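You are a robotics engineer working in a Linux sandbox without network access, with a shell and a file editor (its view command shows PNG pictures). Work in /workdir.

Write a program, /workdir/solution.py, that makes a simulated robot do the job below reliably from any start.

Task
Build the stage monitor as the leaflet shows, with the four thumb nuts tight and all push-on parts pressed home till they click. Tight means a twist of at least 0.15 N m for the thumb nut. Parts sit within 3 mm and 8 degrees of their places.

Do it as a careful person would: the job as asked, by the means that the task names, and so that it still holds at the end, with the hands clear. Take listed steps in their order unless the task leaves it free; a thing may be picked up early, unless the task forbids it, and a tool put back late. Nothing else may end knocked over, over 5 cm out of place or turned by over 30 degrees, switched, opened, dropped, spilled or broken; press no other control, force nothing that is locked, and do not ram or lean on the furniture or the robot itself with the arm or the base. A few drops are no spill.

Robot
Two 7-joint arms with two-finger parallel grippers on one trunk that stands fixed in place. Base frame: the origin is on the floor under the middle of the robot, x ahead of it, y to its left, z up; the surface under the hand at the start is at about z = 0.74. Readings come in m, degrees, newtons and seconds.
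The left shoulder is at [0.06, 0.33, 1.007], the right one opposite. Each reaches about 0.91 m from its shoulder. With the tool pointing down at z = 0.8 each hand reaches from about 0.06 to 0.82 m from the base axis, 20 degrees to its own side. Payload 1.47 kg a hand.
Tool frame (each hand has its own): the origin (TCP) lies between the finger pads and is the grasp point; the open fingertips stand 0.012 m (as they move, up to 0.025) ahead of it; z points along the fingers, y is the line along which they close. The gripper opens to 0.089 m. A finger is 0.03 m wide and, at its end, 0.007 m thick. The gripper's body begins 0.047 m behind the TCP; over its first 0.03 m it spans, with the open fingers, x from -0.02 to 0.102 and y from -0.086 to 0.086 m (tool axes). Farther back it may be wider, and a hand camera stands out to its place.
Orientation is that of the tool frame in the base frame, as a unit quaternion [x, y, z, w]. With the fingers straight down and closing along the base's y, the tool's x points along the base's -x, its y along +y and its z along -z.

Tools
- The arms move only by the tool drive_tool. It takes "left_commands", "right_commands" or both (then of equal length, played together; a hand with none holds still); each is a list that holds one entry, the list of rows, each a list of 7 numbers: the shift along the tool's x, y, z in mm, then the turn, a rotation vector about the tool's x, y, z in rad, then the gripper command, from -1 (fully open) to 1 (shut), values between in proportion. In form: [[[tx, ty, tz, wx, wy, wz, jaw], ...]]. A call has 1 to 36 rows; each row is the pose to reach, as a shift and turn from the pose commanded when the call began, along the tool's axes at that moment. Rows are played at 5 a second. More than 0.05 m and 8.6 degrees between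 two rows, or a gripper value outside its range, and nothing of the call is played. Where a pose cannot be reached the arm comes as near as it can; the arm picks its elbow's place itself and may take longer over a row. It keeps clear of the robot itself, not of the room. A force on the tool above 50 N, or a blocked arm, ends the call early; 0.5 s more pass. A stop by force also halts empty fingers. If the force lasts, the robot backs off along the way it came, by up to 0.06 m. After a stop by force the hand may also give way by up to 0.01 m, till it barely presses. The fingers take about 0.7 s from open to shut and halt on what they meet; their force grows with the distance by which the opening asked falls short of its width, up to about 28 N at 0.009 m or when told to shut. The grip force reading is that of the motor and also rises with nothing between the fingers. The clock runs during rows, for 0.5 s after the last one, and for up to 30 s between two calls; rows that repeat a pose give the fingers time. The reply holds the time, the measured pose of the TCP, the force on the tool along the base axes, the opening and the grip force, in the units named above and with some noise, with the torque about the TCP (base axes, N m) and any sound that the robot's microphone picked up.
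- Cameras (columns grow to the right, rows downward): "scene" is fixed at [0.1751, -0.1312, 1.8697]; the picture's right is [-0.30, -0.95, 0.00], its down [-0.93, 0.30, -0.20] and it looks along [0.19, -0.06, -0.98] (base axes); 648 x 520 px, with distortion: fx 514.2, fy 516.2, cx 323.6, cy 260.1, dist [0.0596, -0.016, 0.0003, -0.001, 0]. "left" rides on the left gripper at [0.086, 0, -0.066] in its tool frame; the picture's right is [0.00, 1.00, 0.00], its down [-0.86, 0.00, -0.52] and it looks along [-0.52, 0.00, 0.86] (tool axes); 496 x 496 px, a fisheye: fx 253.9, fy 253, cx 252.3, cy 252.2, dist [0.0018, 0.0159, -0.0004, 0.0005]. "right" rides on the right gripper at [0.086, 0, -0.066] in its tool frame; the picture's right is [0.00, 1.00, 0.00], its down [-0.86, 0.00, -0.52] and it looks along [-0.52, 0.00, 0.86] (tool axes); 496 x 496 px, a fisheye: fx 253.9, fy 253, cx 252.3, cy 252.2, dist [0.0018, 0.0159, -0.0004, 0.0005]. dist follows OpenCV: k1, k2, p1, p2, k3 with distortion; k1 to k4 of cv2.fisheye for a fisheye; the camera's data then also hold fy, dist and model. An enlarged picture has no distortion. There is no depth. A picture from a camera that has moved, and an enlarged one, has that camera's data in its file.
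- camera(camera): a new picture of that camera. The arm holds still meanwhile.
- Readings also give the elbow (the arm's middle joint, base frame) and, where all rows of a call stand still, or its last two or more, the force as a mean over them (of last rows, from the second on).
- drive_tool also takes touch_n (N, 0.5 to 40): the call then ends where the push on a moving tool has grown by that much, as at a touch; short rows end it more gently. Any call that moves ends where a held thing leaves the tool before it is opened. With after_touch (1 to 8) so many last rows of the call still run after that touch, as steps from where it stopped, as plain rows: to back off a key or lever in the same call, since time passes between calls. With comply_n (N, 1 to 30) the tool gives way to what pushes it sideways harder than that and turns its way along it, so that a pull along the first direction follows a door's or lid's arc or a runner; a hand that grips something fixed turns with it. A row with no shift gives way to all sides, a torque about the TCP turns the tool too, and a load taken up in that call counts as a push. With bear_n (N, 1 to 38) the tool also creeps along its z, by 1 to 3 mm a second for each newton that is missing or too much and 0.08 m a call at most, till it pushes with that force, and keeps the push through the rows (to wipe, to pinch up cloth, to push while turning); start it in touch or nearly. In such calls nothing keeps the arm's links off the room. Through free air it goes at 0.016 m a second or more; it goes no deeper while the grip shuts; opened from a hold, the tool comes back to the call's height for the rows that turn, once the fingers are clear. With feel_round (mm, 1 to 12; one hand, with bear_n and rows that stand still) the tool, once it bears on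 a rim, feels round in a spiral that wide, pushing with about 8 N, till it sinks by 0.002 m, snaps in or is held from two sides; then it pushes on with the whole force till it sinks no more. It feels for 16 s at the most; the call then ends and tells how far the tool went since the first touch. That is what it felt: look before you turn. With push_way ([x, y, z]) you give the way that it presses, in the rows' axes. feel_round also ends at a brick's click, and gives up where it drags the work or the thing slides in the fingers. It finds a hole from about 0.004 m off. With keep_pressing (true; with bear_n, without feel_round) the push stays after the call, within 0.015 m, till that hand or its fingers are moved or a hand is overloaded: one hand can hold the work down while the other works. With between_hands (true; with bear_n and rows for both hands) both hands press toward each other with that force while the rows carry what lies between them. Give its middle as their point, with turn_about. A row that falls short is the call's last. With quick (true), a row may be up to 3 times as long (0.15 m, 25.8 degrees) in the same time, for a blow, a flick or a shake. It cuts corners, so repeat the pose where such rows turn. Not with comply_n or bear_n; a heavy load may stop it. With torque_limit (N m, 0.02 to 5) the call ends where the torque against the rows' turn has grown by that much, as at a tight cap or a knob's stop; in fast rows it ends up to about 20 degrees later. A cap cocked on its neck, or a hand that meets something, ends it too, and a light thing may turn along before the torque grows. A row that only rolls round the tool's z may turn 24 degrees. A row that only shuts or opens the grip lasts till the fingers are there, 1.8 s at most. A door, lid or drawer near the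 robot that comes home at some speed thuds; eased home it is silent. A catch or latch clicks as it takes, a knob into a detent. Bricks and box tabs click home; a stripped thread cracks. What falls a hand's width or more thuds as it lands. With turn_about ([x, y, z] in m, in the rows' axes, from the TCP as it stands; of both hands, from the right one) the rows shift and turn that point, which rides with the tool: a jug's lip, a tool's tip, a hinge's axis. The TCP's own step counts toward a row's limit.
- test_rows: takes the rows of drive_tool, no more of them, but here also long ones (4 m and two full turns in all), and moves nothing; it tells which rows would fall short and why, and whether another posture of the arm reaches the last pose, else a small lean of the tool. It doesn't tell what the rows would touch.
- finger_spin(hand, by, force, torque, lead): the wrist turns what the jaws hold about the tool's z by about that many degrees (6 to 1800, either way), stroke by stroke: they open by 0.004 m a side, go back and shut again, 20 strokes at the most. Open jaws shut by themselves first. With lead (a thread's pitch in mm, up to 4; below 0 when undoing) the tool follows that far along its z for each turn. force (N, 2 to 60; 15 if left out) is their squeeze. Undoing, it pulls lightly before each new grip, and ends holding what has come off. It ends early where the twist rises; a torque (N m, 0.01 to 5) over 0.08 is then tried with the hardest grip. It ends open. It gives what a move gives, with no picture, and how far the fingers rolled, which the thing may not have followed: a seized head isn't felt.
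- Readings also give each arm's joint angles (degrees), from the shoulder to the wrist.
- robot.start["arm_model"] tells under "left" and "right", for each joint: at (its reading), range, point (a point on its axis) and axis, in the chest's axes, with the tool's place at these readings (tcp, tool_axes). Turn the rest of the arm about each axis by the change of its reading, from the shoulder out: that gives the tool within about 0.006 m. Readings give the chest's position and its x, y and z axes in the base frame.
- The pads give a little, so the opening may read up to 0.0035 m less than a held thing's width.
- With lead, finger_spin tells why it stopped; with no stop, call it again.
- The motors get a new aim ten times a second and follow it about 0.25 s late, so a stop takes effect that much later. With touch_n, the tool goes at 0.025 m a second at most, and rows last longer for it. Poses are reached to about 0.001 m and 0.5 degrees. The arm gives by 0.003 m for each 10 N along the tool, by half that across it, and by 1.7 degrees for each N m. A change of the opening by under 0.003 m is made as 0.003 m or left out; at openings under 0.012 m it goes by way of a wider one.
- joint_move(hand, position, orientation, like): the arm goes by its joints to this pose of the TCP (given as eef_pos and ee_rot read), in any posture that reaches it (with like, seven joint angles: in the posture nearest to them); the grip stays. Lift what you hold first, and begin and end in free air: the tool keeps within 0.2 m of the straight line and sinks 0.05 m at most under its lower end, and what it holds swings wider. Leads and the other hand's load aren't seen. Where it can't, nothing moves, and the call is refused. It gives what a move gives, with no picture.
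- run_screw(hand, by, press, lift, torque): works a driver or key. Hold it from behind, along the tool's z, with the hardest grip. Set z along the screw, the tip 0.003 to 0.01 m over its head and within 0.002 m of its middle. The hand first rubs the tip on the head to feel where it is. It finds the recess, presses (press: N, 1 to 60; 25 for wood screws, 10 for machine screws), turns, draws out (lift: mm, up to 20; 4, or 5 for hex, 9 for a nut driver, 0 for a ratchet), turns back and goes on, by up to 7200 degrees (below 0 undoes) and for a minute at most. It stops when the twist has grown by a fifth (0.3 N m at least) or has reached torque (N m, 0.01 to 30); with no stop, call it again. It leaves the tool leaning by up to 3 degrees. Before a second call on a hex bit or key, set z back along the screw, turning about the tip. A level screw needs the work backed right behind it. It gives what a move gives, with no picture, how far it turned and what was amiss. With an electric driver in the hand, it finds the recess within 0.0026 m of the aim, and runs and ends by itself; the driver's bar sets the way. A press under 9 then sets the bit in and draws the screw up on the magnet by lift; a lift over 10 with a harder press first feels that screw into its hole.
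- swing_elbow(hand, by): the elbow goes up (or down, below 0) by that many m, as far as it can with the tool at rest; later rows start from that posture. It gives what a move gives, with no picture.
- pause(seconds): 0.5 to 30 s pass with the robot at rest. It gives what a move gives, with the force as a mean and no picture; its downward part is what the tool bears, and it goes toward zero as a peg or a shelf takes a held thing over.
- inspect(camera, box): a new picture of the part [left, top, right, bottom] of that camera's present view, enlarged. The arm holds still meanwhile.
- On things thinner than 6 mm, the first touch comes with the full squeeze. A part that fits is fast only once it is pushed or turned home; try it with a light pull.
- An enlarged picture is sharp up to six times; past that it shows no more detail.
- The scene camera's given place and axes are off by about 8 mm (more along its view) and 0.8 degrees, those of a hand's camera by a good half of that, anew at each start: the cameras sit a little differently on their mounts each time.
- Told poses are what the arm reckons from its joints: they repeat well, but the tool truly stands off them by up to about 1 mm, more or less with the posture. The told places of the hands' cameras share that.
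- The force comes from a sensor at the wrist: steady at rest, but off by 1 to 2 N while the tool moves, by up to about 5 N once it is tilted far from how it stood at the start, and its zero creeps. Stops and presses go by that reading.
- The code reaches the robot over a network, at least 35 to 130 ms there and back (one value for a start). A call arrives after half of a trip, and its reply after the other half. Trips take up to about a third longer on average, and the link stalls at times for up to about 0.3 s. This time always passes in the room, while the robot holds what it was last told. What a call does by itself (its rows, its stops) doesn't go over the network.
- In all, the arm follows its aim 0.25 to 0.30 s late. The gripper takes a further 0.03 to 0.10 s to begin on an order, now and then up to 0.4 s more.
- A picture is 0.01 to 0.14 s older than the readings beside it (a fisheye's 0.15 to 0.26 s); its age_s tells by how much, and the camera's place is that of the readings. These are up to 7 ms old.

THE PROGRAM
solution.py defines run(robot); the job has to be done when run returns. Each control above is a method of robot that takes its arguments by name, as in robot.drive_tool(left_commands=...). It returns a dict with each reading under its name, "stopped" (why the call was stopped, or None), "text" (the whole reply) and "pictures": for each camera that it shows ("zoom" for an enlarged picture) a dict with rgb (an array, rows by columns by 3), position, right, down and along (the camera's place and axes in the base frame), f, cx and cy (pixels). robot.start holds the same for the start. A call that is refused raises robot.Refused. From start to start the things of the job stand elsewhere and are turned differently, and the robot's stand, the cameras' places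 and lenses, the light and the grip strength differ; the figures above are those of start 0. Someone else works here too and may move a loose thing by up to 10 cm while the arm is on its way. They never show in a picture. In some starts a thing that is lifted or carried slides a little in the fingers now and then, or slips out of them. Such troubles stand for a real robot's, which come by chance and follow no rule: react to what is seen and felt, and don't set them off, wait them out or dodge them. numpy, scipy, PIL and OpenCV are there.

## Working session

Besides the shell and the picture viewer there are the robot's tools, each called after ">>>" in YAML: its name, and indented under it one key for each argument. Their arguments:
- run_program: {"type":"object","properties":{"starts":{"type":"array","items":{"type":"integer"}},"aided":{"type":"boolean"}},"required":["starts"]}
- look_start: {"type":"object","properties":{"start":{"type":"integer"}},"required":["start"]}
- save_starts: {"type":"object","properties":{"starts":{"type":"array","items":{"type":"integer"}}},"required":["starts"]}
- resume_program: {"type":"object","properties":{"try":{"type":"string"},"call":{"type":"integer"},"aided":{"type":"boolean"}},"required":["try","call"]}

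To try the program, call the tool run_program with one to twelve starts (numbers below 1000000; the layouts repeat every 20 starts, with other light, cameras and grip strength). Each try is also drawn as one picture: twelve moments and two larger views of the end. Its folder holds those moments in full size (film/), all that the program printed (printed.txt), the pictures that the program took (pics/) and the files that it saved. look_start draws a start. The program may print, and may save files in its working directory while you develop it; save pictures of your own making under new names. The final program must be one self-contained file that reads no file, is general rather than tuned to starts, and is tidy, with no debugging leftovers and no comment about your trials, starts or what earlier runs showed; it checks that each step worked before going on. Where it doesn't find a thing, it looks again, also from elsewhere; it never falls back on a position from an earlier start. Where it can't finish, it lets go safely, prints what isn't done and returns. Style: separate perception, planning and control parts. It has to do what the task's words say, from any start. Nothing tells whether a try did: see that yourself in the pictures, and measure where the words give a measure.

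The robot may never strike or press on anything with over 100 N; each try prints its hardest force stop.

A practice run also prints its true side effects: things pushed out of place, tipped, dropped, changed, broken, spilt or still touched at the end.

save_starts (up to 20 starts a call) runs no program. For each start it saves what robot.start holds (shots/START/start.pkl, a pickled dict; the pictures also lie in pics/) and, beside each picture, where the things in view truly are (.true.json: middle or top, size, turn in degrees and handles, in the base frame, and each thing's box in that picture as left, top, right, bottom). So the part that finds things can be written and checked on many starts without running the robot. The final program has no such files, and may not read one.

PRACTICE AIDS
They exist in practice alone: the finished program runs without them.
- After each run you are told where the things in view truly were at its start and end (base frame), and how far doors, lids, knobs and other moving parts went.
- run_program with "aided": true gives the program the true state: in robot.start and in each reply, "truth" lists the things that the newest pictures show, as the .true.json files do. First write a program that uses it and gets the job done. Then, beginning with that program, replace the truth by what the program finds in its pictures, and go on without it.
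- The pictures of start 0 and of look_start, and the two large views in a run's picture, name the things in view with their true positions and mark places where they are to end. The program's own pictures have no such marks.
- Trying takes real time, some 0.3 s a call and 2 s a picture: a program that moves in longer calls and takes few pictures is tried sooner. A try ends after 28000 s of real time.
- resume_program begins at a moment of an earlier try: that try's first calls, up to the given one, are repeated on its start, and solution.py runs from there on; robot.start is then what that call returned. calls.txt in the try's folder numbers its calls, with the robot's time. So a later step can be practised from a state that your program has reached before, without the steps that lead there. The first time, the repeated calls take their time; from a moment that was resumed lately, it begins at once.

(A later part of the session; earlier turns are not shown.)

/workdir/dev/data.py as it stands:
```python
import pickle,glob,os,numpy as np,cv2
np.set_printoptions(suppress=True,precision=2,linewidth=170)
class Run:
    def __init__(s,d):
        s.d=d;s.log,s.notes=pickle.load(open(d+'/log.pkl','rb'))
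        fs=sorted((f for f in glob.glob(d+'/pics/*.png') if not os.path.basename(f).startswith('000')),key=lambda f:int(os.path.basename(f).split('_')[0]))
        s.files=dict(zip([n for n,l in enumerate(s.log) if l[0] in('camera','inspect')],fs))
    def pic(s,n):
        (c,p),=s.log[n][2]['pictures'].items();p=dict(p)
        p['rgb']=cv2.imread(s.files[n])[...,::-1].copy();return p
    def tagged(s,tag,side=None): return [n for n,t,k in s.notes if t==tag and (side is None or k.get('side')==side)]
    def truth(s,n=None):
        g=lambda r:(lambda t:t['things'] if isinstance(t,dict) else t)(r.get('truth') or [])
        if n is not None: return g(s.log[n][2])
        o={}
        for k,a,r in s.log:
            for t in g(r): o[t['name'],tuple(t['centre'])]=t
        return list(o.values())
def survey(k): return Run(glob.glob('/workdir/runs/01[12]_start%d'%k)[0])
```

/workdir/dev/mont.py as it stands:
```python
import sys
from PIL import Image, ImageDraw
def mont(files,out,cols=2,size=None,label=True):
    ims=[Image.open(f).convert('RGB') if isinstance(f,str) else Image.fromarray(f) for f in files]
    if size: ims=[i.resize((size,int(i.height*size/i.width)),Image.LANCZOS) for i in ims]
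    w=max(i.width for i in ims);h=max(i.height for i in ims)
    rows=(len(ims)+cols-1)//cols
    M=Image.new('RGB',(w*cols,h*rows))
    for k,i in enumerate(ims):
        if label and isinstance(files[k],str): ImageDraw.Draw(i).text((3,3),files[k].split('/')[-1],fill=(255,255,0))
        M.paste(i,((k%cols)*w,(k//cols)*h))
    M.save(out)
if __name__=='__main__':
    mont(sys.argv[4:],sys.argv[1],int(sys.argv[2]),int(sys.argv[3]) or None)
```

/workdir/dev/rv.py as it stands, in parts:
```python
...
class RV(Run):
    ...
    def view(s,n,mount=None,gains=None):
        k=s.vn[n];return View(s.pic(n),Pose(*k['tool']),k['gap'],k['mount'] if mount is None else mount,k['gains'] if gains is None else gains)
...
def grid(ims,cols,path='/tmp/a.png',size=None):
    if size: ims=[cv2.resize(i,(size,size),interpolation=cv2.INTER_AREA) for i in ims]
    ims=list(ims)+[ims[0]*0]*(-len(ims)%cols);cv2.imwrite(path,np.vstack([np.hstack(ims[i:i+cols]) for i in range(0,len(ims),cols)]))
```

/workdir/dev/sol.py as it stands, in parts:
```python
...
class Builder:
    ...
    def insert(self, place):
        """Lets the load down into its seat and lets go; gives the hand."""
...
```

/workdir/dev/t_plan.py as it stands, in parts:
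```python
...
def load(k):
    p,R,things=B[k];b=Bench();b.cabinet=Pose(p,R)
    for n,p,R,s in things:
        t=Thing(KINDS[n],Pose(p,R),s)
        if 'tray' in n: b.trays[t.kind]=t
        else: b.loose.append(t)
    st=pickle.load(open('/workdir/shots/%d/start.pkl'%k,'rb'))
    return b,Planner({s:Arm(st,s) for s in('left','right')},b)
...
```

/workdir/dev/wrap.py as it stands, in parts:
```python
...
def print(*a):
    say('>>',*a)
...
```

```bash
cd /workdir; cut -c1-150 runs/016_start4/log.txt | sed -n '330,640p' | grep -v 'pause\| joint '; cat runs/016_start4/printed.txt | head -30
```

```text
# sight_cabinet cabinet [349] s0.43 [0.3 -0.1 -0.0] [0.0 0.0 0.0] at [438.9 -255.2 798.5] t0
# sight_load horn [350] s1.00 [0.2 0.1 0.0] [-0.2 0.6 -0.0] at [439.9 -315.2 874.4] t1
351 1020 r drive p [437.8, -315.4, 889.1] h15 t1 F [1, 0, -2] gap 58.0   
352 1023 r drive p [439.0, -315.6, 872.2] h16 t1 F [1, 0, -1] gap 58.0 {'touch_n': 4} TOUCH 
#    feel 4 short 1.1 side [0.2 -0.3] T
#    IN horn 0 2.1
353 1024 r drive p [439.0, -315.6, 872.2] h16 t1 F [1, 0, -2] gap 68.0   
354 1025 r drive p [438.8, -315.7, 902.5] h16 t1 F [1, 0, -2] gap 68.0   
355 1026 r drive p [438.8, -315.7, 902.5] h16 t1 F [1, 0, -2] gap 46.8   
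356 1028 r drive p [439.8, -315.1, 902.7] h0 t0 F [1, 0, -2] gap 46.8   
357 1031 r drive p [439.9, -315.2, 888.5] h0 t0 F [1, 0, -1] gap 46.8 {'touch_n': 4} TOUCH 
#    feel 4 short 5.3 side [0.6 -0.0] T
358 1034 r drive p [440.1, -315.1, 887.9] h0 t0 F [2, 0, -2] gap 46.8 {'touch_n': 20} TOUCH ['heard: snap']
#    feel 20 short 18.7 side [0.8 0.1] T
359 1035 r drive p [437.9, -315.2, 892.6] h0 t0 F [1, 0, -2] gap 46.4   
360 1037 r drive p [438.9, -314.9, 887.5] h1 t0 F [1, 0, -1] gap 46.8 {'touch_n': 4} TOUCH 
#    feel 4 short 4.3 side [-0.4 0.3] T
# press horn clicks 1 high 0.3
361 1039 r drive p [438.6, -315.2, 943.1] h1 t0 F [1, 0, -2] gap 46.8   
# inspect horn [364] s0.90 [-0.1 -0.2 0.1] [-0.1 -0.0 -0.1] at [439.3 -315.4 852.2] t0
# ==== guard bar (0, 39, -11) call 364
# PICK l [479 -8 771] t0 c0.8(g0.2 p0.0 u0.5) gap20 h-180/-180 t0/0 lift0.0
366 1045 l drive p [299.7, 175.7, 1049.6] h180 t0 F [0, 0, 0] gap 20.4   
# sight guard bar [370] s0.82 [0.8 0.5 -0.2] [-0.0 0.1 -0.0] at [479.8 -7.9 770.7] t0
371 1050 l drive p [445.8, -8.0, 831.1] h-180 t0 F [0, 0, 0] gap 20.4   
# sight guard bar [370, 374] s0.79 [0.0 0.2 0.2] [0.0 -0.1 0.0] at [479.8 -7.7 770.9] t0
375 1054 l drive p [445.7, -7.7, 806.1] h-180 t0 F [0, 0, 0] gap 20.4 {'touch_n': 5}  
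#    feel 5 short -0.6 side [-0.1 -0.1] 
376 1055 l drive p [445.7, -7.7, 806.2] h-180 t0 F [0, 0, 0] gap 9.2   
377 1059 l drive p [404.2, -216.7, 904.2] h-180 t0 F [0, 0, 0] gap 9.2   
# sight_cabinet cabinet [379] s0.33 [0.7 -0.2 0.0] [0.0 0.0 0.0] at [439.6 -255.4 798.5] t0
# sight_load guard bar [380] s0.82 [0.6 0.3 -0.0] [-0.2 -0.6 -0.2] at [437.7 -216.0 868.7] t0
381 1061 l drive p [406.7, -217.3, 901.4] h-179 t1 F [0, 0, -1] gap 9.2   
382 1063 l drive p [406.2, -217.0, 888.8] h-180 t0 F [0, 0, 0] gap 9.2 {'touch_n': 4} TOUCH 
#    feel 4 short 2.9 side [0.3 0.1] T
#    IN guard bar 0 1.4
383 1065 l drive p [406.3, -217.0, 888.8] h-180 t0 F [0, 0, 0] gap 19.9   
384 1066 l drive p [406.3, -217.2, 918.7] h-180 t0 F [0, 0, 0] gap 19.9   
385 1067 l drive p [406.3, -217.2, 918.6] h-180 t0 F [0, 0, 0] gap 0.0   
386 1069 l drive p [439.3, -215.9, 915.4] h166 t0 F [0, 0, 0] gap 0.0   
387 1072 l drive p [439.9, -217.0, 901.1] h165 t0 F [0, 0, 0] gap 0.0 {'touch_n': 4} TOUCH 
#    feel 4 short 5.8 side [0.6 -0.6] T
388 1076 l drive p [440.5, -218.2, 900.8] h165 t0 F [0, 0, 2] gap 0.0 {'touch_n': 20} TOUCH 
#    feel 20 short 19.5 side [1.2 -1.8] T
389 1081 l drive p [440.2, -218.4, 900.5] h165 t1 F [-3, 2, 23] gap 0.0 {'touch_n': 32}  
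#    feel 32 short 19.2 side [0.9 -2.0] 
390 1086 l drive p [440.1, -217.5, 899.5] h165 t1 F [-8, 11, 46] gap 0.0 {'touch_n': 40}  ['heard: snap']
#    feel 40 short 18.2 side [0.8 -1.1] 
391 1087 l drive p [440.1, -217.7, 899.6] h165 t0 F [-3, 3, 38] gap 0.0   
392 1089 l drive p [440.6, -217.9, 899.8] h165 t0 F [-1, 1, 1] gap 0.0 {'touch_n': 4} TOUCH 
#    feel 4 short 4.5 side [1.3 -1.5] T
# press guard bar clicks 1 high 0.5
393 1090 l drive p [440.3, -217.8, 943.7] h165 t0 F [0, 0, -1] gap 0.0   
# inspect guard bar [396] s0.87 [1.0 -0.1 0.0] [-0.2 -0.0 0.2] at [440.3 -216.6 852.1] t0
# ==== guard bar (0, 85, -11) call 396
# PICK l [479 -50 771] t0 c0.9(g0.2 p0.3 u0.3) gap20 h-180/-180 t0/0 lift0.0
397 1093 l drive p [440.4, -217.8, 943.7] h165 t0 F [0, 0, -1] gap 19.9   
# sight guard bar [401] s0.84 [0.9 0.4 -0.0] [-0.2 0.0 -0.2] at [479.8 -49.8 770.9] t0
402 1098 l drive p [445.7, -50.0, 830.5] h-180 t0 F [0, 0, 0] gap 19.9   
# sight guard bar [401, 405] s0.82 [0.0 0.1 -0.1] [0.0 0.0 0.0] at [479.8 -49.7 770.8] t0
406 1102 l drive p [445.2, -49.5, 806.8] h180 t0 F [0, 0, 0] gap 19.9 {'touch_n': 5}  
#    feel 5 short 0.2 side [-0.6 0.1] 
407 1103 l drive p [445.2, -49.5, 806.9] h180 t0 F [0, 0, 0] gap 9.2   
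408 1106 l drive p [404.8, -169.9, 905.2] h-180 t0 F [0, 0, 0] gap 9.2   
# sight_cabinet cabinet [410] s0.27 [0.4 0.0 -0.1] [0.0 0.0 -0.0] at [439.9 -255.4 798.4] t0
# sight_load guard bar [411] s0.81 [0.6 0.7 0.0] [-0.0 -0.2 0.2] at [438.9 -169.3 868.9] t0
412 1108 l drive p [404.8, -171.5, 903.0] h-179 t0 F [0, 0, -1] gap 9.2   
413 1110 l drive p [405.3, -170.8, 889.2] h-179 t0 F [0, 0, 0] gap 9.2 {'touch_n': 4} TOUCH 
#    feel 4 short 2.6 side [-0.0 0.4] T
#    IN guard bar 0 1.1
414 1112 l drive p [405.3, -170.8, 889.1] h-180 t0 F [0, 0, 0] gap 19.9   
415 1113 l drive p [406.0, -171.0, 919.8] h-180 t0 F [0, 0, -1] gap 19.9   
416 1114 l drive p [406.0, -171.0, 919.7] h-180 t0 F [0, 0, -1] gap 0.0   
417 1116 l drive p [439.3, -170.2, 915.2] h166 t0 F [0, 0, 0] gap 0.0   
418 1119 l drive p [439.3, -170.5, 901.0] h165 t0 F [0, 0, 0] gap 0.0 {'touch_n': 4} TOUCH 
#    feel 4 short 5.8 side [0.0 -0.1] T
419 1123 l drive p [439.5, -171.7, 901.0] h165 t0 F [0, 0, 1] gap 0.0 {'touch_n': 20} TOUCH 
#    feel 20 short 19.8 side [0.2 -1.3] T
420 1128 l drive p [439.8, -173.1, 900.7] h166 t1 F [-3, 2, 24] gap 0.0 {'touch_n': 32}  
#    feel 32 short 19.5 side [0.5 -2.7] 
421 1132 l drive p [439.8, -172.6, 899.8] h166 t0 F [-1, 2, 5] gap 0.0 {'touch_n': 40} stopped in row 21 (left hand): the force on the tool passed its
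#    feel 40 short 18.6 side [0.5 -2.2] T
422 1133 l drive p [439.4, -170.2, 902.9] h166 t0 F [0, 0, 0] gap 0.0   
423 1135 l drive p [439.4, -170.5, 899.8] h165 t0 F [0, 0, 0] gap 0.0 {'touch_n': 4} TOUCH 
#    feel 4 short 4.6 side [0.1 -0.1] T
# press guard bar clicks 1 high 0.6
424 1137 l drive p [439.0, -170.2, 944.2] h166 t0 F [0, 0, 0] gap 0.0   
# inspect guard bar [427] s0.82 [0.7 -0.0 0.0] [-0.1 -0.0 0.2] at [440.0 -170.5 852.0] t0
# ==== fuse (-66, -14, -18) call 427
# PICK r [307 -632 753] t86 c6.4(g1.0 p1.0 u3.6) gap23 h163/60 t8/78 lift8.7
429 1143 r drive p [300.4, -685.3, 1050.1] h-180 t0 F [2, 0, -2] gap 22.9   
# sight fuse [433] s0.91 [1.6 1.7 -0.1] [-0.9 -3.1 0.7] at [308.9 -630.5 753.4] t89
434 1148 r drive p [292.8, -625.5, 798.6] h164 t8 F [1, 0, -2] gap 22.5   
# sight fuse [433, 437] s0.89 [-0.0 0.2 0.3] [-0.4 -0.8 -1.1] at [308.8 -630.3 753.7] t90
438 1152 r drive p [293.8, -626.2, 773.2] h163 t9 F [1, 0, -2] gap 22.5 {'touch_n': 5}  
#    feel 5 short -0.1 side [0.1 -0.5] 
439 1154 r drive p [293.8, -626.2, 773.2] h163 t9 F [1, 1, -2] gap 17.6   
440 1161 r drive p [340.0, -402.1, 889.6] h-25 t51 F [2, 2, -2] gap 17.6   
441 1166 r drive p [364.1, -286.6, 877.7] h61 t82 F [2, 2, -2] gap 17.6   
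# sight_cabinet cabinet [443] s0.18 [-0.8 0.3 -0.1] [0.0 0.0 -0.1] at [439.1 -255.2 798.4] t0
# sight_load fuse [444] s0.94 [-0.4 0.0 -0.0] [-0.0 -0.4 -0.3] at [373.9 -269.9 861.7] t1
445 1168 r drive p [364.5, -286.8, 873.9] h55 t82 F [2, 3, -2] gap 17.6   
446 1170 r drive p [363.6, -286.5, 865.3] h58 t82 F [2, 2, -4] gap 17.6 {'touch_n': 4} TOUCH 
#    feel 4 short 4.5 side [0.2 0.0] T
447 1187 r drive p [360.6, -287.1, 859.9] h62 t80 F [0, 4, -3] gap 17.6 {'bear_n': 8, 'feel_round': 3.0, 'push_way': [-0.9895923781475955, 0.004705637
#    round short [-2.77148718 -0.55618433  6.21703627]
#    IN fuse 0 6.2
448 1189 r drive p [361.4, -288.0, 860.4] h62 t80 F [2, 3, -2] gap 22.9   
449 1190 r drive p [361.5, -287.6, 890.4] h62 t80 F [2, 3, -3] gap 22.5   
450 1192 r drive p [361.0, -287.4, 967.0] h62 t80 F [1, 3, -3] gap 22.9   
452 1196 r drive p [373.2, -269.9, 944.6] h150 t0 F [1, 1, -1] gap 0.0   
453 1198 r drive p [373.4, -269.8, 893.7] h150 t0 F [1, 1, -1] gap 0.0   
454 1200 r drive p [373.6, -269.7, 884.9] h150 t0 F [2, 1, -1] gap 0.0 {'touch_n': 4} TOUCH 
#    feel 4 short 10.7 side [0.4 -0.1] T
455 1202 r drive p [374.0, -269.3, 884.2] h150 t0 F [1, 1, 0] gap 0.0 {'touch_n': 20} TOUCH 
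#    feel 20 short 24.0 side [0.8 0.3] T
456 1207 r drive p [373.3, -269.5, 878.6] h150 t0 F [2, 1, 1] gap 0.0 {'touch_n': 32} TOUCH ['heard: snap']
#    feel 32 short 18.4 side [0.1 0.1] T
457 1208 r drive p [371.4, -269.8, 882.6] h150 t0 F [1, 0, -2] gap 0.0   
458 1210 r drive p [373.1, -269.4, 878.7] h150 t0 F [1, 1, -1] gap 0.0 {'touch_n': 4} TOUCH 
#    feel 4 short 4.5 side [-0.1 0.2] T
# press fuse clicks 1 high 0.5
459 1212 r drive p [372.5, -269.5, 944.2] h150 t0 F [1, 1, -1] gap 0.0   
# inspect fuse [462] s0.72 [-2.0 -2.7 0.0] [-0.0 0.0 -0.0] at [371.2 -272.3 837.9] t0
# ==== level knob (0, -124, 2) call 462
# PICK r [489 -582 753] t0 c0.4(g0.0 p0.0 u0.3) gap33 h75/120 t0/0 lift0.0
463 1215 r drive p [372.4, -269.5, 944.0] h150 t0 F [1, 1, -1] gap 32.8   
# sight level knob [467] s0.97 [-0.0 -0.7 0.0] [0.0 -0.0 -0.1] at [489.0 -582.3 753.1] t0
468 1222 r drive p [489.7, -583.7, 798.0] h74 t0 F [1, 1, -1] gap 32.8   
# sight level knob [467, 471] s0.88 [-0.2 0.1 0.0] [0.1 -0.0 -0.2] at [488.8 -582.2 753.2] t0
472 1226 r drive p [488.4, -582.1, 775.0] h74 t0 F [1, 1, -1] gap 32.8 {'touch_n': 5}  
#    feel 5 short 0.1 side [-0.4 0.2] 
473 1227 r drive p [488.3, -582.1, 775.2] h74 t0 F [1, 1, -1] gap 23.9   
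474 1231 r drive p [439.1, -380.2, 889.9] h121 t0 F [2, 1, -1] gap 23.9   
# sight_cabinet cabinet [476] s0.17 [-1.4 1.6 -0.1] [0.0 0.0 0.1] at [437.6 -253.6 798.4] t0
# sight_load level knob [477] s0.56 [-0.3 0.0 0.0] [0.0 0.5 -0.0] at [439.3 -380.6 867.8] t1
478 1233 r drive p [437.6, -377.2, 885.3] h120 t1 F [1, 1, -2] gap 23.9   
479 1234 r drive p [438.1, -377.4, 882.9] h120 t1 F [1, 1, -1] gap 23.9 {'touch_n': 4} TOUCH 
#    feel 4 short 12.2 side [0.0 -0.2] T
480 1239 r drive p [438.2, -381.0, 873.6] h120 t2 F [1, 1, 1] gap 23.9 {'bear_n': 8, 'feel_round': 3.0, 'push_way': [0.012129036641921621, -0.00698084
#    round short [ 0.13151885 -3.78060372  1.42569703]
#    IN level knob 0 1.4
481 1240 r drive p [438.0, -380.8, 872.5] h120 t2 F [1, 1, -1] gap 32.8   
482 1241 r drive p [438.5, -380.8, 902.7] h120 t2 F [1, 1, -2] gap 32.8   
483 1243 r drive p [438.0, -380.8, 945.4] h120 t2 F [1, 1, -1] gap 32.8   
485 1248 r drive p [438.6, -377.8, 944.3] h0 t0 F [1, 1, -1] gap 0.0   
486 1250 r drive p [438.5, -377.2, 898.7] h1 t0 F [1, 1, -1] gap 0.0   
487 1252 r drive p [438.3, -378.3, 884.8] h1 t0 F [1, 1, 0] gap 0.0 {'touch_n': 4} TOUCH 
#    feel 4 short 6.3 side [-0.2 -0.7] T
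488 1255 r drive p [438.4, -377.8, 883.5] h0 t0 F [0, 1, 0] gap 0.0 {'touch_n': 20} TOUCH ['heard: snap']
#    feel 20 short 19.0 side [-0.1 -0.2] T
489 1256 r drive p [438.3, -378.2, 887.1] h1 t0 F [0, 1, -1] gap 0.0   
490 1258 r drive p [438.8, -378.3, 883.5] h0 t0 F [1, 1, -1] gap 0.0 {'touch_n': 4} TOUCH 
#    feel 4 short 5.0 side [0.3 -0.7] T
# press level knob clicks 1 high 1.0
491 1260 r drive p [438.9, -377.9, 944.8] h1 t0 F [1, 1, -2] gap 0.0   
# inspect level knob [494] s0.98 [-0.2 -4.1 -0.1] [0.0 -0.1 -0.1] at [438.2 -381.7 850.0] t0
# ==== bumper (-79, -134, 0) call 494
# PICK r [310 -536 751] t0 c0.9(g0.0 p0.3 u0.5) gap32 h105/135 t0/0 lift0.0
495 1263 r drive p [438.8, -377.9, 944.6] h1 t0 F [2, 1, -2] gap 31.9   
# sight bumper [499] s1.00 [0.6 -0.6 -0.2] [-0.1 -0.0 0.1] at [310.3 -536.5 751.3] t0
500 1271 r drive p [309.9, -536.1, 795.0] h105 t0 F [1, 1, -1] gap 31.9   
# sight bumper [499, 503] s1.00 [-0.1 0.0 0.1] [-0.1 -0.0 0.1] at [310.2 -536.5 751.3] t0
504 1274 r drive p [310.6, -536.6, 772.8] h105 t0 F [1, 1, -1] gap 31.9 {'touch_n': 5}  
#    feel 5 short -0.4 side [0.4 -0.1] 
505 1276 r drive p [310.5, -536.6, 772.9] h105 t0 F [0, 1, -1] gap 19.9   
506 1278 r drive p [360.2, -388.5, 882.7] h135 t0 F [1, 1, -1] gap 19.9   
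# sight_cabinet cabinet [508] s0.21 [-0.5 0.5 -0.1] [0.0 0.0 0.2] at [436.6 -252.8 798.4] t0
# sight_load bumper [509] s0.97 [0.2 0.0 0.0] [-0.0 -0.1 0.0] at [359.9 -388.4 861.1] t0
510 1281 r drive p [359.3, -387.9, 879.6] h136 t1 F [1, 1, -1] gap 19.9   
511 1282 r drive p [359.7, -387.8, 876.9] h136 t1 F [1, 1, -1] gap 19.9 {'touch_n': 4} TOUCH 
#    feel 4 short 10.3 side [0.3 0.2] T
512 1289 r drive p [360.2, -392.7, 869.4] h135 t0 F [1, 1, 0] gap 22.1 {'bear_n': 8, 'feel_round': 3.0, 'push_way': [-0.012624481691000305, 0.00082029
#    round short [ 0.77983014 -4.65312375  1.25531367]
#    IN bumper 0 1.3
513 1290 r drive p [360.2, -392.7, 869.4] h135 t0 F [1, 1, -1] gap 31.9   
514 1292 r drive p [360.4, -393.2, 899.3] h135 t0 F [2, 0, -1] gap 31.9   
515 1293 r drive p [360.5, -393.2, 899.3] h135 t0 F [1, 1, -1] gap 0.0   
516 1295 r drive p [358.9, -387.2, 893.0] h136 t0 F [1, 1, -1] gap 0.0   
517 1297 r drive p [359.6, -387.7, 881.7] h135 t0 F [1, 1, -1] gap 0.0 {'touch_n': 4} TOUCH 
#    feel 4 short 8.2 side [0.5 -0.0] T
518 1300 r drive p [359.4, -387.7, 880.6] h135 t0 F [0, 1, 1] gap 0.0 {'touch_n': 20} TOUCH ['heard: snap']
#    feel 20 short 21.1 side [0.3 -0.0] T
519 1301 r drive p [358.4, -387.8, 882.3] h136 t0 F [1, 1, -2] gap 0.0   
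520 1302 r drive p [359.0, -387.7, 880.7] h136 t0 F [1, 1, -1] gap 0.0 {'touch_n': 4} TOUCH 
#    feel 4 short 7.2 side [-0.1 -0.0] T
# press bumper clicks 1 high 3.2
521 1304 r drive p [358.5, -388.2, 944.2] h136 t0 F [1, 1, -1] gap 0.0   
# inspect bumper [524] s1.00 [1.3 -5.4 -0.1] [-0.0 -0.0 -0.2] at [360.3 -393.0 846.4] t0
# ==== bumper (79, -134, 0) call 524
# PICK r [341 -488 751] t0 c0.7(g0.0 p0.3 u0.3) gap32 h120/121 t0/0 lift0.0
525 1307 r drive p [358.4, -388.2, 944.1] h136 t0 F [1, 1, -1] gap 31.9   
# sight bumper [529] s1.00 [0.6 -0.5 -0.3] [-0.1 -0.1 0.2] at [341.3 -488.2 751.2] t0
530 1313 r drive p [341.5, -488.7, 794.8] h120 t0 F [2, 1, -1] gap 31.9   
# sight bumper [529, 533] s1.00 [-0.0 -0.0 0.4] [-0.1 -0.1 0.2] at [341.3 -488.2 751.6] t0
534 1316 r drive p [341.7, -488.7, 773.5] h120 t0 F [1, 0, -1] gap 31.9 {'touch_n': 5}  
#    feel 5 short 0.0 side [0.4 -0.4] 
535 1318 r drive p [341.7, -488.8, 773.6] h120 t0 F [1, 0, -1] gap 19.1   
536 1321 r drive p [517.4, -386.5, 883.7] h120 t0 F [1, 0, -2] gap 19.1   
# sight_cabinet cabinet [538] s0.21 [-0.1 0.1 -0.1] [0.0 0.0 0.1] at [436.4 -252.8 798.4] t0
# sight_load bumper [539] s1.00 [0.2 -0.0 0.0] [0.0 -0.0 0.0] at [517.0 -385.5 861.7] t0
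540 1323 r drive p [517.5, -386.8, 879.7] h121 t1 F [1, 1, -1] gap 19.1   
541 1324 r drive p [517.6, -386.4, 877.7] h121 t1 F [1, 0, -1] gap 19.1 {'touch_n': 4} TOUCH 
#    feel 4 short 10.6 side [0.1 0.2] T
542 1332 r drive p [518.0, -391.3, 869.9] h121 t0 F [1, 0, 0] gap 21.2 {'bear_n': 8, 'feel_round': 3.0, 'push_way': [-0.004970975978948336, 0.00743446
#    round short [ 0.45478449 -4.69240574  1.34086611]
#    IN bumper 0 1.3
543 1333 r drive p [518.0, -391.3, 869.9] h121 t0 F [1, 0, -1] gap 32.3   
544 1334 r drive p [518.0, -391.6, 899.9] h121 t0 F [1, 1, -2] gap 32.3   
545 1336 r drive p [518.1, -391.5, 944.3] h121 t0 F [0, 1, -1] gap 32.3   
547 1340 r drive p [517.2, -385.9, 944.8] h1 t0 F [1, 1, -1] gap 0.0   
548 1342 r drive p [516.1, -386.2, 893.0] h1 t0 F [1, 1, -2] gap 0.0   
549 1345 r drive p [517.7, -385.5, 881.8] h0 t0 F [0, 1, -1] gap 0.0 {'touch_n': 4} TOUCH 
#    feel 4 short 8.3 side [0.7 0.3] T
550 1348 r drive p [517.3, -385.3, 880.4] h0 t0 F [0, 1, 0] gap 0.0 {'touch_n': 20} TOUCH ['heard: snap']
#    feel 20 short 20.9 side [0.3 0.5] T
551 1349 r drive p [517.8, -386.1, 882.3] h0 t0 F [1, 1, -1] gap 0.0   
552 1350 r drive p [518.2, -386.0, 880.7] h1 t0 F [1, 1, -1] gap 0.0 {'touch_n': 4} TOUCH 
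#    feel 4 short 7.2 side [1.2 -0.2] T
# press bumper clicks 1 high 3.2
553 1352 r drive p [517.4, -385.9, 944.3] h1 t0 F [1, 1, -2] gap 0.0   
# inspect bumper [556] s1.00 [0.2 -4.7 -0.3] [-0.0 0.0 0.1] at [517.2 -390.5 846.3] t0
# ==== bumper (79, 134, 0) call 556
# PICK r [328 -668 751] t0 c1.0(g0.2 p0.3 u0.3) gap32 h-90/61 t0/0 lift0.0
557 1355 r drive p [517.4, -385.8, 944.1] h1 t0 F [1, 1, -2] gap 31.9   
# sight bumper [561] s1.00 [-0.1 0.6 -0.2] [0.1 0.0 0.1] at [327.7 -667.4 751.2] t0
562 1362 r drive p [327.1, -664.5, 795.0] h-90 t0 F [1, 1, -1] gap 31.9   
# sight bumper [561, 565] s1.00 [0.0 0.0 -0.1] [0.1 -0.0 0.1] at [327.8 -667.3 751.1] t0
566 1366 r drive p [327.2, -663.2, 773.4] h-90 t0 F [1, 1, -2] gap 31.9 {'touch_n': 5}  
#    feel 5 short 0.5 side [-0.6 0.1] 
567 1367 r drive p [327.2, -663.2, 773.5] h-90 t0 F [0, 1, -1] gap 19.5   
568 1372 r drive p [510.6, -120.9, 882.4] h61 t0 F [0, 0, -2] gap 19.1   
# sight_cabinet cabinet [570] s0.52 [-0.1 1.2 -0.0] [0.0 0.0 0.1] at [436.4 -251.6 798.5] t0
# sight_load bumper [571] s1.00 [-0.2 -0.1 -0.0] [0.0 -0.2 -0.0] at [512.6 -117.5 860.3] t0
572 1374 r drive p [511.3, -120.3, 880.6] h61 t0 F [1, 1, -1] gap 19.1   
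573 1376 r drive p [511.4, -120.3, 877.4] h61 t0 F [1, 1, -1] gap 19.1 {'touch_n': 4} TOUCH 
#    feel 4 short 9.9 side [-0.4 -0.1] T
574 1383 r drive p [511.8, -126.9, 869.9] h60 t1 F [0, 0, 1] gap 21.2 {'bear_n': 8, 'feel_round': 3.0, 'push_way': [-0.004756932358742312, 0.004168817
#    round short [ 0.0386677  -6.6826341   0.93691091]
#    IN bumper 0 0.9
575 1384 r drive p [511.8, -127.0, 868.6] h60 t1 F [1, 0, -1] gap 32.3   
576 1385 r drive p [511.8, -126.7, 898.7] h60 t1 F [1, 0, -2] gap 32.3   
577 1386 r drive p [511.8, -126.6, 898.7] h60 t1 F [1, 0, -2] gap 0.0   
578 1391 r drive p [513.7, -116.6, 893.6] h1 t0 F [1, 1, -2] gap 0.0   
579 1393 r drive p [513.7, -116.3, 881.6] h1 t0 F [1, 0, -1] gap 0.0 {'touch_n': 4} TOUCH 
#    feel 4 short 8.1 side [-0.0 0.3] T
580 1396 r drive p [513.6, -116.5, 880.5] h1 t0 F [0, 0, 0] gap 0.0 {'touch_n': 20} TOUCH ['heard: snap']
#    feel 20 short 21.0 side [-0.1 0.1] T
581 1397 r drive p [514.4, -117.1, 882.2] h1 t0 F [1, 0, -1] gap 0.0   
582 1399 r drive p [514.3, -117.0, 880.5] h1 t0 F [1, 0, -1] gap 0.0 {'touch_n': 4} TOUCH 
#    feel 4 short 7.0 side [0.6 -0.4] T
# press bumper clicks 1 high 3.0
583 1401 r drive p [513.5, -117.2, 944.4] h1 t0 F [0, 1, -2] gap 0.0   
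# inspect bumper [586] s0.16 [-0.1 -2.7 -0.0] [-0.0 -0.0 0.0] at [513.7 -119.3 846.6] t0
# ==== bumper (-79, 134, 0) call 586
# PICK r [279 -580 752] t0 c2.8(g2.2 p0.2 u0.2) gap32 h90/121 t0/0 lift1.1
587 1404 r drive p [513.4, -117.2, 944.2] h1 t0 F [1, 1, -2] gap 31.9   
# sight bumper [591] s0.92 [0.7 -0.3 -0.1] [-0.1 -0.0 -0.1] at [280.2 -580.3 751.4] t0
592 1412 r drive p [281.1, -580.2, 800.0] h90 t0 F [1, 0, -2] gap 31.9   
# sight bumper [591, 595] s0.97 [-0.2 0.0 0.1] [-0.0 -0.0 -0.3] at [280.0 -580.2 751.5] t0
596 1416 r drive p [280.2, -580.3, 777.9] h89 t0 F [1, 0, -1] gap 31.9 {'touch_n': 5}  
#    feel 5 short -0.1 side [0.2 -0.1] 
597 1417 r drive p [280.1, -580.6, 778.7] h89 t0 F [0, 1, 2] gap 19.9   
598 1422 r drive p [354.9, -117.6, 885.1] h121 t0 F [1, 0, -2] gap 21.6   
# sight_cabinet cabinet [600] s0.39 [-0.3 0.3 -0.1] [0.0 0.0 0.1] at [436.4 -251.1 798.4] t0
```

```bash
cd /workdir; for k in 015_start3 015_start5 016_start0 016_start1 016_start2 016_start4 016_start5 016_start6 016_start7 016_start8 016_start9 016_start10; do echo "== $k"; grep -B3 'left the tool' runs/$k/log.txt | cut -c1-200;  grep '>>' runs/$k/log.txt | cut -c1-90 | uniq -c | head -12; done
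```

```text
== 015_start3
      1 # >> thumb nut: it does not go into its seat
      7 # >> thumb nut: no hand can get a grip on it
      1 # >> Stopped: the thumb nut could not be fitted
== 015_start5
      7 # >> woofer: no hand can get a grip on it
      1 # >> Stopped: the woofer could not be fitted
== 016_start0
      1 # >> port tube: it is no longer where it was
      1 # >> fuse: no hand can get a grip on it
      3 # >> fuse: it is no longer where it was
      1 # >> fuse: the left hand stopped in row 4 (left hand): the arm was blocked; the commanded 
      2 # >> fuse: it is no longer where it was
      1 # >> Stopped: the fuse could not be fitted
== 016_start1
316 1034 r drive p [637.3, -445.7, 786.2] h-45 t0 F [0, 0, 0] gap 60.4 {'touch_n': 5}  
#    feel 5 short -0.8 side [0.1 -0.1] 
317 1036 r drive p [637.4, -445.7, 786.5] h-45 t0 F [0, 0, 0] gap 49.2   
318 1038 r drive p [584.4, -350.3, 900.2] h-29 t1 F [0, 0, 0] gap 0.0  stopped in row 6 (right hand): the held thing left the tool; the commanded pose is now the measured one 
# >> tweeter: the right hand stopped in row 6 (right hand): the held thing left the tool; the commanded pose is now the measured one
--
467 1169 r drive p [538.0, -265.7, 883.6] h76 t0 F [2, 0, 1] gap 35.5 {'touch_n': 4} TOUCH 
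#    feel 4 short 12.3 side [-0.5 0.3] T
# press tweeter clicks 0 high 8.3
468 1170 r drive p [536.8, -266.0, 917.4] h76 t0 F [0, -1, 0] gap 28.3  stopped in row 4 (right hand): the held thing left the tool; the commanded pose is now the measured one 
# >> tweeter: the right hand stopped in row 4 (right hand): the held thing left the tool; the commanded pose is now the measured one
      1 # >> tweeter: the right hand stopped in row 6 (right hand): the held thing left the tool; 
      5 # >> tweeter: it is no longer where it was
      1 # >> tweeter: the right hand stopped in row 4 (right hand): the held thing left the tool; 
      1 # >> Stopped: the tweeter could not be fitted
== 016_start2
      1 # >> fuse: no hand can get a grip on it
      1 # >> fuse: the fingers did not close on it
      1 # >> fuse: the left hand stopped (left hand): the arm was blocked (forearm on something ou
      4 # >> fuse: it is no longer where it was
      1 # >> Stopped: the fuse could not be fitted
== 016_start4
== 016_start5
      1 # >> guard bar: the fingers cannot get onto it
      1 # >> guard bar: it does not go into its seat
      5 # >> guard bar: no hand can get a grip on it
      1 # >> Stopped: the guard bar could not be fitted
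== 016_start6
      1 # >> port tube: it is no longer where it was
      1 # >> tweeter: it is no longer where it was
      1 # >> guard bar: it is no longer where it was
      1 # >> fuse: the fingers did not close on it
      1 # >> fuse: it is no longer where it was
      2 # >> fuse: the left hand stopped (left hand): the arm was blocked; the commanded pose is n
      3 # >> fuse: the left hand stopped (left hand): the arm was blocked (forearm on something ou
      1 # >> Stopped: the fuse could not be fitted
== 016_start7
154 193 r drive p [663.0, -718.1, 784.1] h-92 t5 F [0, 0, 0] gap 52.0 {'touch_n': 5}  
#    feel 5 short -0.4 side [-0.2 -0.2] 
155 195 r drive p [663.0, -718.1, 784.3] h-92 t5 F [0, 0, 0] gap 41.1   
156 197 r drive p [650.8, -660.1, 827.3] h-61 t13 F [0, 0, 0] gap 0.0  stopped in row 10 (right hand): the held thing left the tool; the commanded pose is now the measured one ['right hand out of reac
# >> port tube: the right hand stopped in row 10 (right hand): the held thing left the tool; the commanded pose is now the measured one
      1 # >> port tube: the right arm refused a move: row 1 steps farther than a row can; nothing 
      1 # >> port tube: the right hand stopped in row 10 (right hand): the held thing left the too
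      1 # >> guard bar: the fingers cannot get onto it
      6 # >> guard bar: no hand can get a grip on it
      1 # >> Stopped: the guard bar could not be fitted
== 016_start8
      1 # >> guard bar: it is no longer where it was
      1 # >> guard bar: no hand can get a grip on it
      1 # >> guard bar: it is no longer where it was
      5 # >> guard bar: no hand can get a grip on it
      1 # >> Stopped: the guard bar could not be fitted
== 016_start9
      3 # >> thumb nut: it turns without getting tight
      1 # >> thumb nut: the fingers did not close on it
      1 # >> thumb nut: it is no longer where it was
      1 # >> thumb nut: the left hand stopped in row 3 (left hand): the force on the tool passed i
      1 # >> thumb nut: the left hand stopped in row 1 (left hand): the force on the tool passed i
      1 # >> Stopped: the thumb nut could not be fitted
== 016_start10
      1 # >> fuse: no hand can get a grip on it
      2 # >> fuse: it is no longer where it was
      1 # >> fuse: the fingers did not close on it
      3 # >> fuse: no hand can get a grip on it
      1 # >> Stopped: the fuse could not be fitted
```

```bash
cd /workdir; grep -A140 '==== tweeter' runs/016_start1/log.txt | grep -v pause | cut -c1-150 | sed -n '8,100p'; cat dev/t_show.py
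```

```text
316 1034 r drive p [637.3, -445.7, 786.2] h-45 t0 F [0, 0, 0] gap 60.4 {'touch_n': 5}  
#    feel 5 short -0.8 side [0.1 -0.1] 
317 1036 r drive p [637.4, -445.7, 786.5] h-45 t0 F [0, 0, 0] gap 49.2   
318 1038 r drive p [584.4, -350.3, 900.2] h-29 t1 F [0, 0, 0] gap 0.0  stopped in row 6 (right hand): the held thing left the tool; the commanded pose
# >> tweeter: the right hand stopped in row 6 (right hand): the held thing left the tool; the commanded pose is now the measured one
319 1040 r drive p [584.3, -349.9, 900.0] h-29 t1 F [0, 0, 0] gap 60.0   
320 1041 r drive p [584.5, -350.3, 941.4] h-29 t1 F [0, 0, 0] gap 60.0   
321 1045 r joint p [604.0, -349.8, 1100.1] h-180 t0 F [0, 0, 0] gap 60.0   
# search [0.58 -0.35 0.74] missing [] weak ['tweeter 0.46 [607 -378 755]']
# PICK r [607 -378 755] t0 c1.4(g0.8 p0.4 u0.1) gap60 h-90/-45 t0/0 lift0.8
338 1050 r drive p [604.0, -349.9, 1099.9] h-180 t0 F [0, 0, 0] gap 60.0   
339 1053 r joint p [607.3, -386.0, 940.7] h-90 t0 F [0, 0, 0] gap 60.0   
# sight tweeter [342] s0.27 [-0.6 0.1 0.0] [-0.0 0.0 0.0] at [606.8 -377.9 754.9] t0
# >> tweeter: it is no longer where it was
343 1057 r joint p [627.6, -377.6, 1000.5] h-180 t0 F [0, 0, 0] gap 60.0   
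# search [0.61 -0.38 0.74] missing [] weak ['tweeter 0.52 [607 -377 755]']
# PICK r [607 -377 755] t0 c2.1(g0.8 p1.1 u0.1) gap60 h-90/-15 t0/0 lift0.8
355 1062 r drive p [627.0, -377.9, 999.8] h-180 t0 F [0, 0, 0] gap 60.0   
356 1064 r joint p [607.1, -385.2, 940.9] h-90 t0 F [0, 0, 0] gap 60.0   
# sight tweeter [359] s0.33 [-0.3 0.6 0.0] [-0.0 -0.0 0.3] at [606.3 -376.8 754.9] t0
360 1068 r drive p [605.8, -384.9, 804.6] h-90 t0 F [0, 0, 0] gap 60.0   
# sight tweeter [359, 363] s0.30 [0.1 0.5 0.0] [0.1 -0.0 0.3] at [606.5 -376.3 754.9] t0
# >> tweeter: it is no longer where it was
364 1072 r drive p [605.4, -385.2, 941.2] h-90 t0 F [0, 0, 0] gap 60.0   
365 1074 r joint p [626.5, -377.5, 1000.2] h-180 t0 F [0, 0, 0] gap 60.0   
# search [0.61 -0.38 0.74] missing [] weak ['tweeter 0.51 [607 -378 755]']
# PICK r [607 -378 755] t0 c2.1(g1.2 p0.0 u0.7) gap60 h-90/15 t12/12 lift4.6
377 1079 r drive p [626.5, -377.6, 1000.3] h-180 t0 F [0, 0, 0] gap 60.0   
378 1082 r joint p [607.2, -384.4, 943.6] h-90 t12 F [0, 0, 0] gap 60.0   
# sight tweeter [381] s0.33 [-0.1 -0.5 -0.0] [-0.0 0.0 0.0] at [606.9 -378.1 754.9] t0
382 1086 r drive p [606.4, -385.7, 803.2] h-90 t12 F [0, 0, 0] gap 60.0   
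# sight tweeter [381, 385] s0.13 [-0.6 1.6 0.1] [0.0 0.0 0.1] at [606.2 -376.5 755.0] t0
# >> tweeter: it is no longer where it was
386 1090 r drive p [605.6, -385.8, 943.1] h-90 t12 F [0, 0, 0] gap 60.0   
387 1092 r joint p [627.3, -377.9, 1000.3] h180 t0 F [0, 0, 0] gap 60.0   
# search [0.61 -0.38 0.74] missing [] weak ['tweeter 0.53 [607 -377 755]']
# PICK r [607 -377 755] t0 c2.6(g1.8 p0.3 u0.4) gap60 h-90/0 t12/12 lift2.2
401 1097 r drive p [627.4, -377.9, 1000.3] h-180 t0 F [0, 0, 0] gap 60.0   
402 1100 r joint p [606.3, -385.9, 943.1] h-90 t12 F [0, 0, 0] gap 60.0   
# sight tweeter [405] s0.30 [0.2 -0.1 0.0] [-0.0 0.0 0.1] at [607.0 -377.6 755.0] t0
# >> tweeter: it is no longer where it was
406 1104 r joint p [626.6, -377.8, 999.7] h-180 t0 F [0, 0, 0] gap 60.0   
# search [0.61 -0.38 0.74] missing [] weak ['tweeter 0.52 [607 -378 755]']
# PICK r [607 -378 755] t0 c2.5(g1.0 p0.7 u0.7) gap60 h-90/-15 t12/12 lift3.8
419 1109 r drive p [626.4, -377.3, 999.4] h-180 t0 F [0, 0, 0] gap 60.0   
420 1112 r joint p [606.8, -381.4, 943.5] h-90 t12 F [1, 0, 0] gap 60.0   
# sight tweeter [423] s0.32 [-0.1 -0.2 -0.0] [-0.0 0.0 0.0] at [607.0 -378.0 754.9] t0
424 1116 r drive p [607.3, -381.4, 803.5] h-90 t12 F [0, 0, 0] gap 60.0   
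# sight tweeter [423, 427] s0.19 [-0.7 2.3 0.2] [0.0 -0.0 -0.3] at [606.3 -375.6 755.1] t0
# >> tweeter: it is no longer where it was
428 1120 r drive p [607.7, -381.5, 943.5] h-90 t12 F [0, 0, 0] gap 60.0   
429 1122 r joint p [626.9, -377.4, 1000.5] h180 t0 F [0, 0, 0] gap 60.0   
# search [0.61 -0.38 0.74] missing [] weak ['tweeter 0.52 [607 -377 755]']
# PICK r [607 -377 755] t0 c2.9(g2.2 p0.5 u0.1) gap56 h-90/-30 t0/0 lift0.0
441 1128 r drive p [627.0, -377.4, 1000.3] h180 t0 F [0, 0, 0] gap 56.0   
442 1130 r joint p [606.6, -386.0, 941.7] h-90 t0 F [0, -1, 0] gap 56.0   
# sight tweeter [445] s0.33 [-0.3 0.7 -0.1] [-0.0 -0.0 0.1] at [606.5 -376.8 754.9] t0
446 1134 r drive p [607.0, -384.3, 806.5] h-90 t0 F [1, 0, 0] gap 56.0   
# sight tweeter [445, 449] s0.32 [-0.0 0.4 -0.1] [-0.0 -0.0 -0.1] at [606.5 -376.4 754.7] t0
450 1138 r drive p [606.3, -384.2, 783.7] h-90 t0 F [0, 0, 0] gap 56.0 {'touch_n': 5}  
#    feel 5 short -0.3 side [-0.1 0.2] 
451 1140 r drive p [606.3, -384.0, 784.1] h-90 t0 F [1, 0, 0] gap 49.2   
452 1144 r drive p [545.5, -268.9, 890.2] h-30 t1 F [1, 0, -1] gap 49.2   
# sight_cabinet cabinet [454] s0.59 [0.3 -0.4 -0.2] [0.0 0.0 0.3] at [538.1 -206.0 798.3] t0
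# sight_load tweeter [455] s0.14 [-0.2 -0.0 -0.0] [-0.0 0.2 0.0] at [538.6 -265.1 860.3] t0
456 1146 r drive p [545.0, -270.6, 887.2] h-29 t1 F [0, 0, -1] gap 49.2   
457 1149 r drive p [545.2, -270.1, 872.5] h-29 t1 F [0, -1, 0] gap 49.2 {'touch_n': 4} TOUCH 
#    feel 4 short 9.0 side [-0.1 -0.2] T
#    IN tweeter 0 7.5
458 1150 r drive p [546.0, -269.5, 872.7] h-29 t1 F [0, 0, 0] gap 56.4   
459 1152 r drive p [545.3, -270.1, 902.9] h-29 t1 F [0, 0, 0] gap 56.4   
460 1154 r drive p [545.3, -269.3, 941.8] h-29 t1 F [0, 0, 0] gap 56.4   
461 1157 r joint p [539.0, -266.2, 945.2] h75 t0 F [0, -1, 0] gap 56.4   
462 1158 r drive p [539.0, -266.1, 945.2] h75 t0 F [0, 0, 0] gap 28.3   
463 1160 r drive p [538.4, -265.9, 891.5] h76 t0 F [3, -1, 2] gap 28.9   
464 1162 r drive p [539.5, -265.7, 889.9] h76 t0 F [3, -1, 3] gap 28.9 {'touch_n': 4} TOUCH 
#    feel 4 short 18.6 side [1.0 0.3] T
465 1166 r drive p [538.2, -266.0, 883.5] h75 t0 F [1, 0, 2] gap 35.5 {'touch_n': 20} TOUCH 
#    feel 20 short 26.2 side [-0.3 -0.0] T
466 1167 r drive p [538.1, -265.7, 883.5] h75 t0 F [-2, 0, 9] gap 35.5   
467 1169 r drive p [538.0, -265.7, 883.6] h76 t0 F [2, 0, 1] gap 35.5 {'touch_n': 4} TOUCH 
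#    feel 4 short 12.3 side [-0.5 0.3] T
# press tweeter clicks 0 high 8.3
468 1170 r drive p [536.8, -266.0, 917.4] h76 t0 F [0, -1, 0] gap 28.3  stopped in row 4 (right hand): the held thing left the tool; the commanded pos
# >> tweeter: the right hand stopped in row 4 (right hand): the held thing left the tool; the commanded pose is now the measured one
# >> Stopped: the tweeter could not be fitted
469 1172 r drive p [536.8, -265.7, 944.6] h76 t0 F [0, 0, 0] gap 28.3   
# wall 2093 sim 1172 calls 469
from fake import *
import sys
FakeEye.close_up=Camera.close_up
B=pickle.load(open('benches.pkl','rb'));K={k.name:k for k in LEAFLET_ORDER+list(TRAYS.values())}
ims=[]
for a in sys.argv[1:]:
    k,n=a.split(':');k=int(k)
    for name,p,R,s in B[k][2]:
        if n in name:
            t=Thing(K[name],Pose(p,R));e=FakeEye(k,'left' if t.middle[1]>B[k][0][1] else 'right',0);v=e.close_up(t)
            im=overlay(v,t.kind.looks(t.pose),t.pose);cv2.putText(im,'%d s%.2f t%.0f z%.0f'%(k,s,t.tilt,t.foot*1e3),(5,30),0,1,(255,255,255),2);ims.append(im)
mont(ims,'/tmp/m.png',3,480)
```

```bash
cd /workdir; grep -A42 '==== port tube (62' runs/016_start7/log.txt | grep -v pause | cut -c1-230 | sed -n '1,42p'; python3 - <<'E'
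import pickle
log,notes=pickle.load(open('runs/016_start7/log.pkl','rb'))
print(log[156][2]['text'][:2500])
E
```

```text
# ==== port tube (62, -82, -48.5) call 115
# PICK r [662 -695 764] t85 c3.0(g0.0 p1.4 u1.0) gap52 h-93/90 t5/90 lift20.3
116 149 r drive p [477.4, -387.5, 944.7] h-0 t0 F [0, 0, 0] gap 52.0   
117 152 r joint p [640.1, -703.8, 943.7] h-93 t5 F [0, 0, 0] gap 52.0   
# sight port tube [120] s0.99 [2.5 -1.0 -0.2] [0.6 -1.6 0.3] at [664.9 -695.7 763.7] t86
121 155 r drive p [664.3, -718.3, 822.2] h-93 t5 F [0, 0, 0] gap 52.0   
# sight port tube [120, 124] s0.99 [0.1 0.2 -0.7] [-0.6 -1.1 -0.1] at [664.9 -695.5 763.0] t85
125 160 r drive p [663.8, -718.0, 783.8] h-92 t5 F [0, 0, 0] gap 52.0 {'touch_n': 5}  
#    feel 5 short -0.3 side [0.0 0.0] 
126 161 r drive p [663.9, -718.0, 784.0] h-92 t5 F [-1, 0, 0] gap 41.1   
127 164 r drive p [649.2, -651.4, 830.3] h-55 t15 F [0, -1, 0] gap 41.1   ['right hand out of reach, approached as far as the arm can: row 10 (row 10: the arm is stretched; short by 0.008 m and 5.0 degrees)']
# REFUSED drive_tool row 1 steps farther than a row can; nothing moved
# >> port tube: the right arm refused a move: row 1 steps farther than a row can; nothing moved
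128 167 r drive p [661.9, -717.8, 796.8] h-92 t6 F [0, 0, -1] gap 41.1   
129 170 r drive p [661.8, -718.0, 784.0] h-92 t6 F [0, 0, 0] gap 41.1 {'touch_n': 4} TOUCH 
#    feel 4 short 3.2 side [-0.1 -0.2] T
130 171 r drive p [661.8, -718.0, 784.0] h-92 t6 F [0, 0, 0] gap 52.0   
131 173 r drive p [619.8, -691.4, 944.3] h-92 t6 F [0, 0, 0] gap 52.0   
132 176 r joint p [651.0, -676.2, 1004.9] h-180 t8 F [0, 0, 0] gap 52.0   
# search [0.66 -0.70 0.74] missing [] weak []
# PICK r [664 -695 764] t85 c3.6(g0.0 p1.9 u1.2) gap52 h-92/90 t5/90 lift20.3
145 182 r drive p [650.9, -676.3, 1004.8] h-180 t8 F [0, 0, 0] gap 52.0   
146 185 r joint p [642.6, -704.2, 943.8] h-92 t5 F [0, -1, -1] gap 52.0   
# sight port tube [149] s0.99 [-0.4 -0.6 -0.2] [0.8 1.4 -0.3] at [664.0 -695.8 763.6] t86
150 188 r drive p [663.4, -717.5, 822.0] h-92 t5 F [0, 0, 0] gap 52.0   
# sight port tube [149, 153] s0.99 [0.1 0.2 -0.3] [-0.5 -0.4 -0.1] at [664.1 -695.5 763.3] t85
154 193 r drive p [663.0, -718.1, 784.1] h-92 t5 F [0, 0, 0] gap 52.0 {'touch_n': 5}  
#    feel 5 short -0.4 side [-0.2 -0.2] 
155 195 r drive p [663.0, -718.1, 784.3] h-92 t5 F [0, 0, 0] gap 41.1   
156 197 r drive p [650.8, -660.1, 827.3] h-61 t13 F [0, 0, 0] gap 0.0  stopped in row 10 (right hand): the held thing left the tool; the commanded pose is now the measured one ['right hand out of reach, approached as far as the ar
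# >> port tube: the right hand stopped in row 10 (right hand): the held thing left the tool; the commanded pose is now the measured one
157 198 r drive p [650.8, -659.9, 827.3] h-60 t13 F [0, 0, 0] gap 51.7   
158 201 r drive p [607.0, -635.5, 946.3] h-60 t13 F [0, -1, -1] gap 51.7   
159 204 r joint p [624.7, -618.5, 1005.3] h-180 t8 F [-1, 0, 0] gap 51.7   
# search [0.64 -0.64 0.74] missing [] weak []
# PICK r [609 -654 764] t84 c1.5(g0.2 p0.4 u0.4) gap52 h-80/90 t6/78 lift7.5
172 209 r drive p [625.5, -618.3, 1005.1] h-180 t8 F [0, 0, 0] gap 51.7   
t: 197.1
left_eef_pos: [0.2999, 0.1244, 1.0498]
left_ee_rot: [0.0, 1.0, 0.0, 0.0]
left_contact_force: [-0.5, 0.0, 0.1]
left_ft_torque: [0.0, -0.07, 0.0]
left_finger_gap: 0.0
left_finger_force: 19.0
left_joint angles: [40.8, -32.1, -0.2, 132.6, -0.1, 79.4, -139.3]
left_elbow: [-0.0241, 0.4031, 1.2831]
right_eef_pos: [0.6508, -0.6601, 0.8273]
right_ee_rot: [0.857, -0.502, -0.087, -0.07]
right_contact_force: [-0.1, -0.3, -0.1]
right_ft_torque: [0.05, -0.01, -0.01]
right_finger_gap: 0.0
right_finger_force: 11.3
right_joint angles: [-33.6, 73.8, 8.1, 22.2, 0.1, 94.3, 30.1]
right_elbow: [0.3101, -0.4878, 1.0389]
right hand out of reach, approached as far as the arm can: row 9 (row 9: the arm is stretched; short by 0.008 m and 5.0 degrees)
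right joints allow a turn about the tool's z of: [150.0, -210.0]
chest position: [0.0001, -0.0, 1.007]
chest axes: [[1.0, 0.0, 0.0], [0.0, 1.0, 0.0], [0.0, 0.0, 1.0]]
stopped in row 10 (right hand): the held thing left the tool; the commanded pose is now the measured one
```

```bash
cd /workdir/dev; cat > /tmp/t.py <<'E'
import sys;sys.path.insert(0,'/workdir/dev')
from rv import *
r=RV('016_start1')
ims=[np.uint8(np.clip(r.view(n).rgb*r.view(n).gains,0,255))[...,::-1] for n in (315,342,363,455)]
grid(ims,4,size=380)
for n in (323,341,448,469):
    for t in r.truth(n):
        if 'dome' in t['name']: print(n,t)
E
python3 /tmp/t.py
```

```text
323 {'name': 'dome tweeter', 'centre': [0.605, -0.382, 0.769], 'size': [0.05, 0.05, 0.035], 'yaw': -78.0, 'tilt': 27, 'foot_top_z': [0.74, 0.798]}
341 {'name': 'dome tweeter', 'centre': [0.605, -0.382, 0.769], 'size': [0.05, 0.05, 0.035], 'yaw': -78.0, 'tilt': 27, 'foot_top_z': [0.74, 0.798]}
448 {'name': 'dome tweeter', 'centre': [0.605, -0.382, 0.769], 'size': [0.05, 0.05, 0.035], 'yaw': -78.0, 'tilt': 27, 'foot_top_z': [0.74, 0.798]}
469 {'name': 'dome tweeter', 'centre': [0.534, -0.265, 0.85], 'size': [0.05, 0.05, 0.035], 'yaw': -20.0, 'tilt': 30, 'foot_top_z': [0.822, 0.879]}
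```

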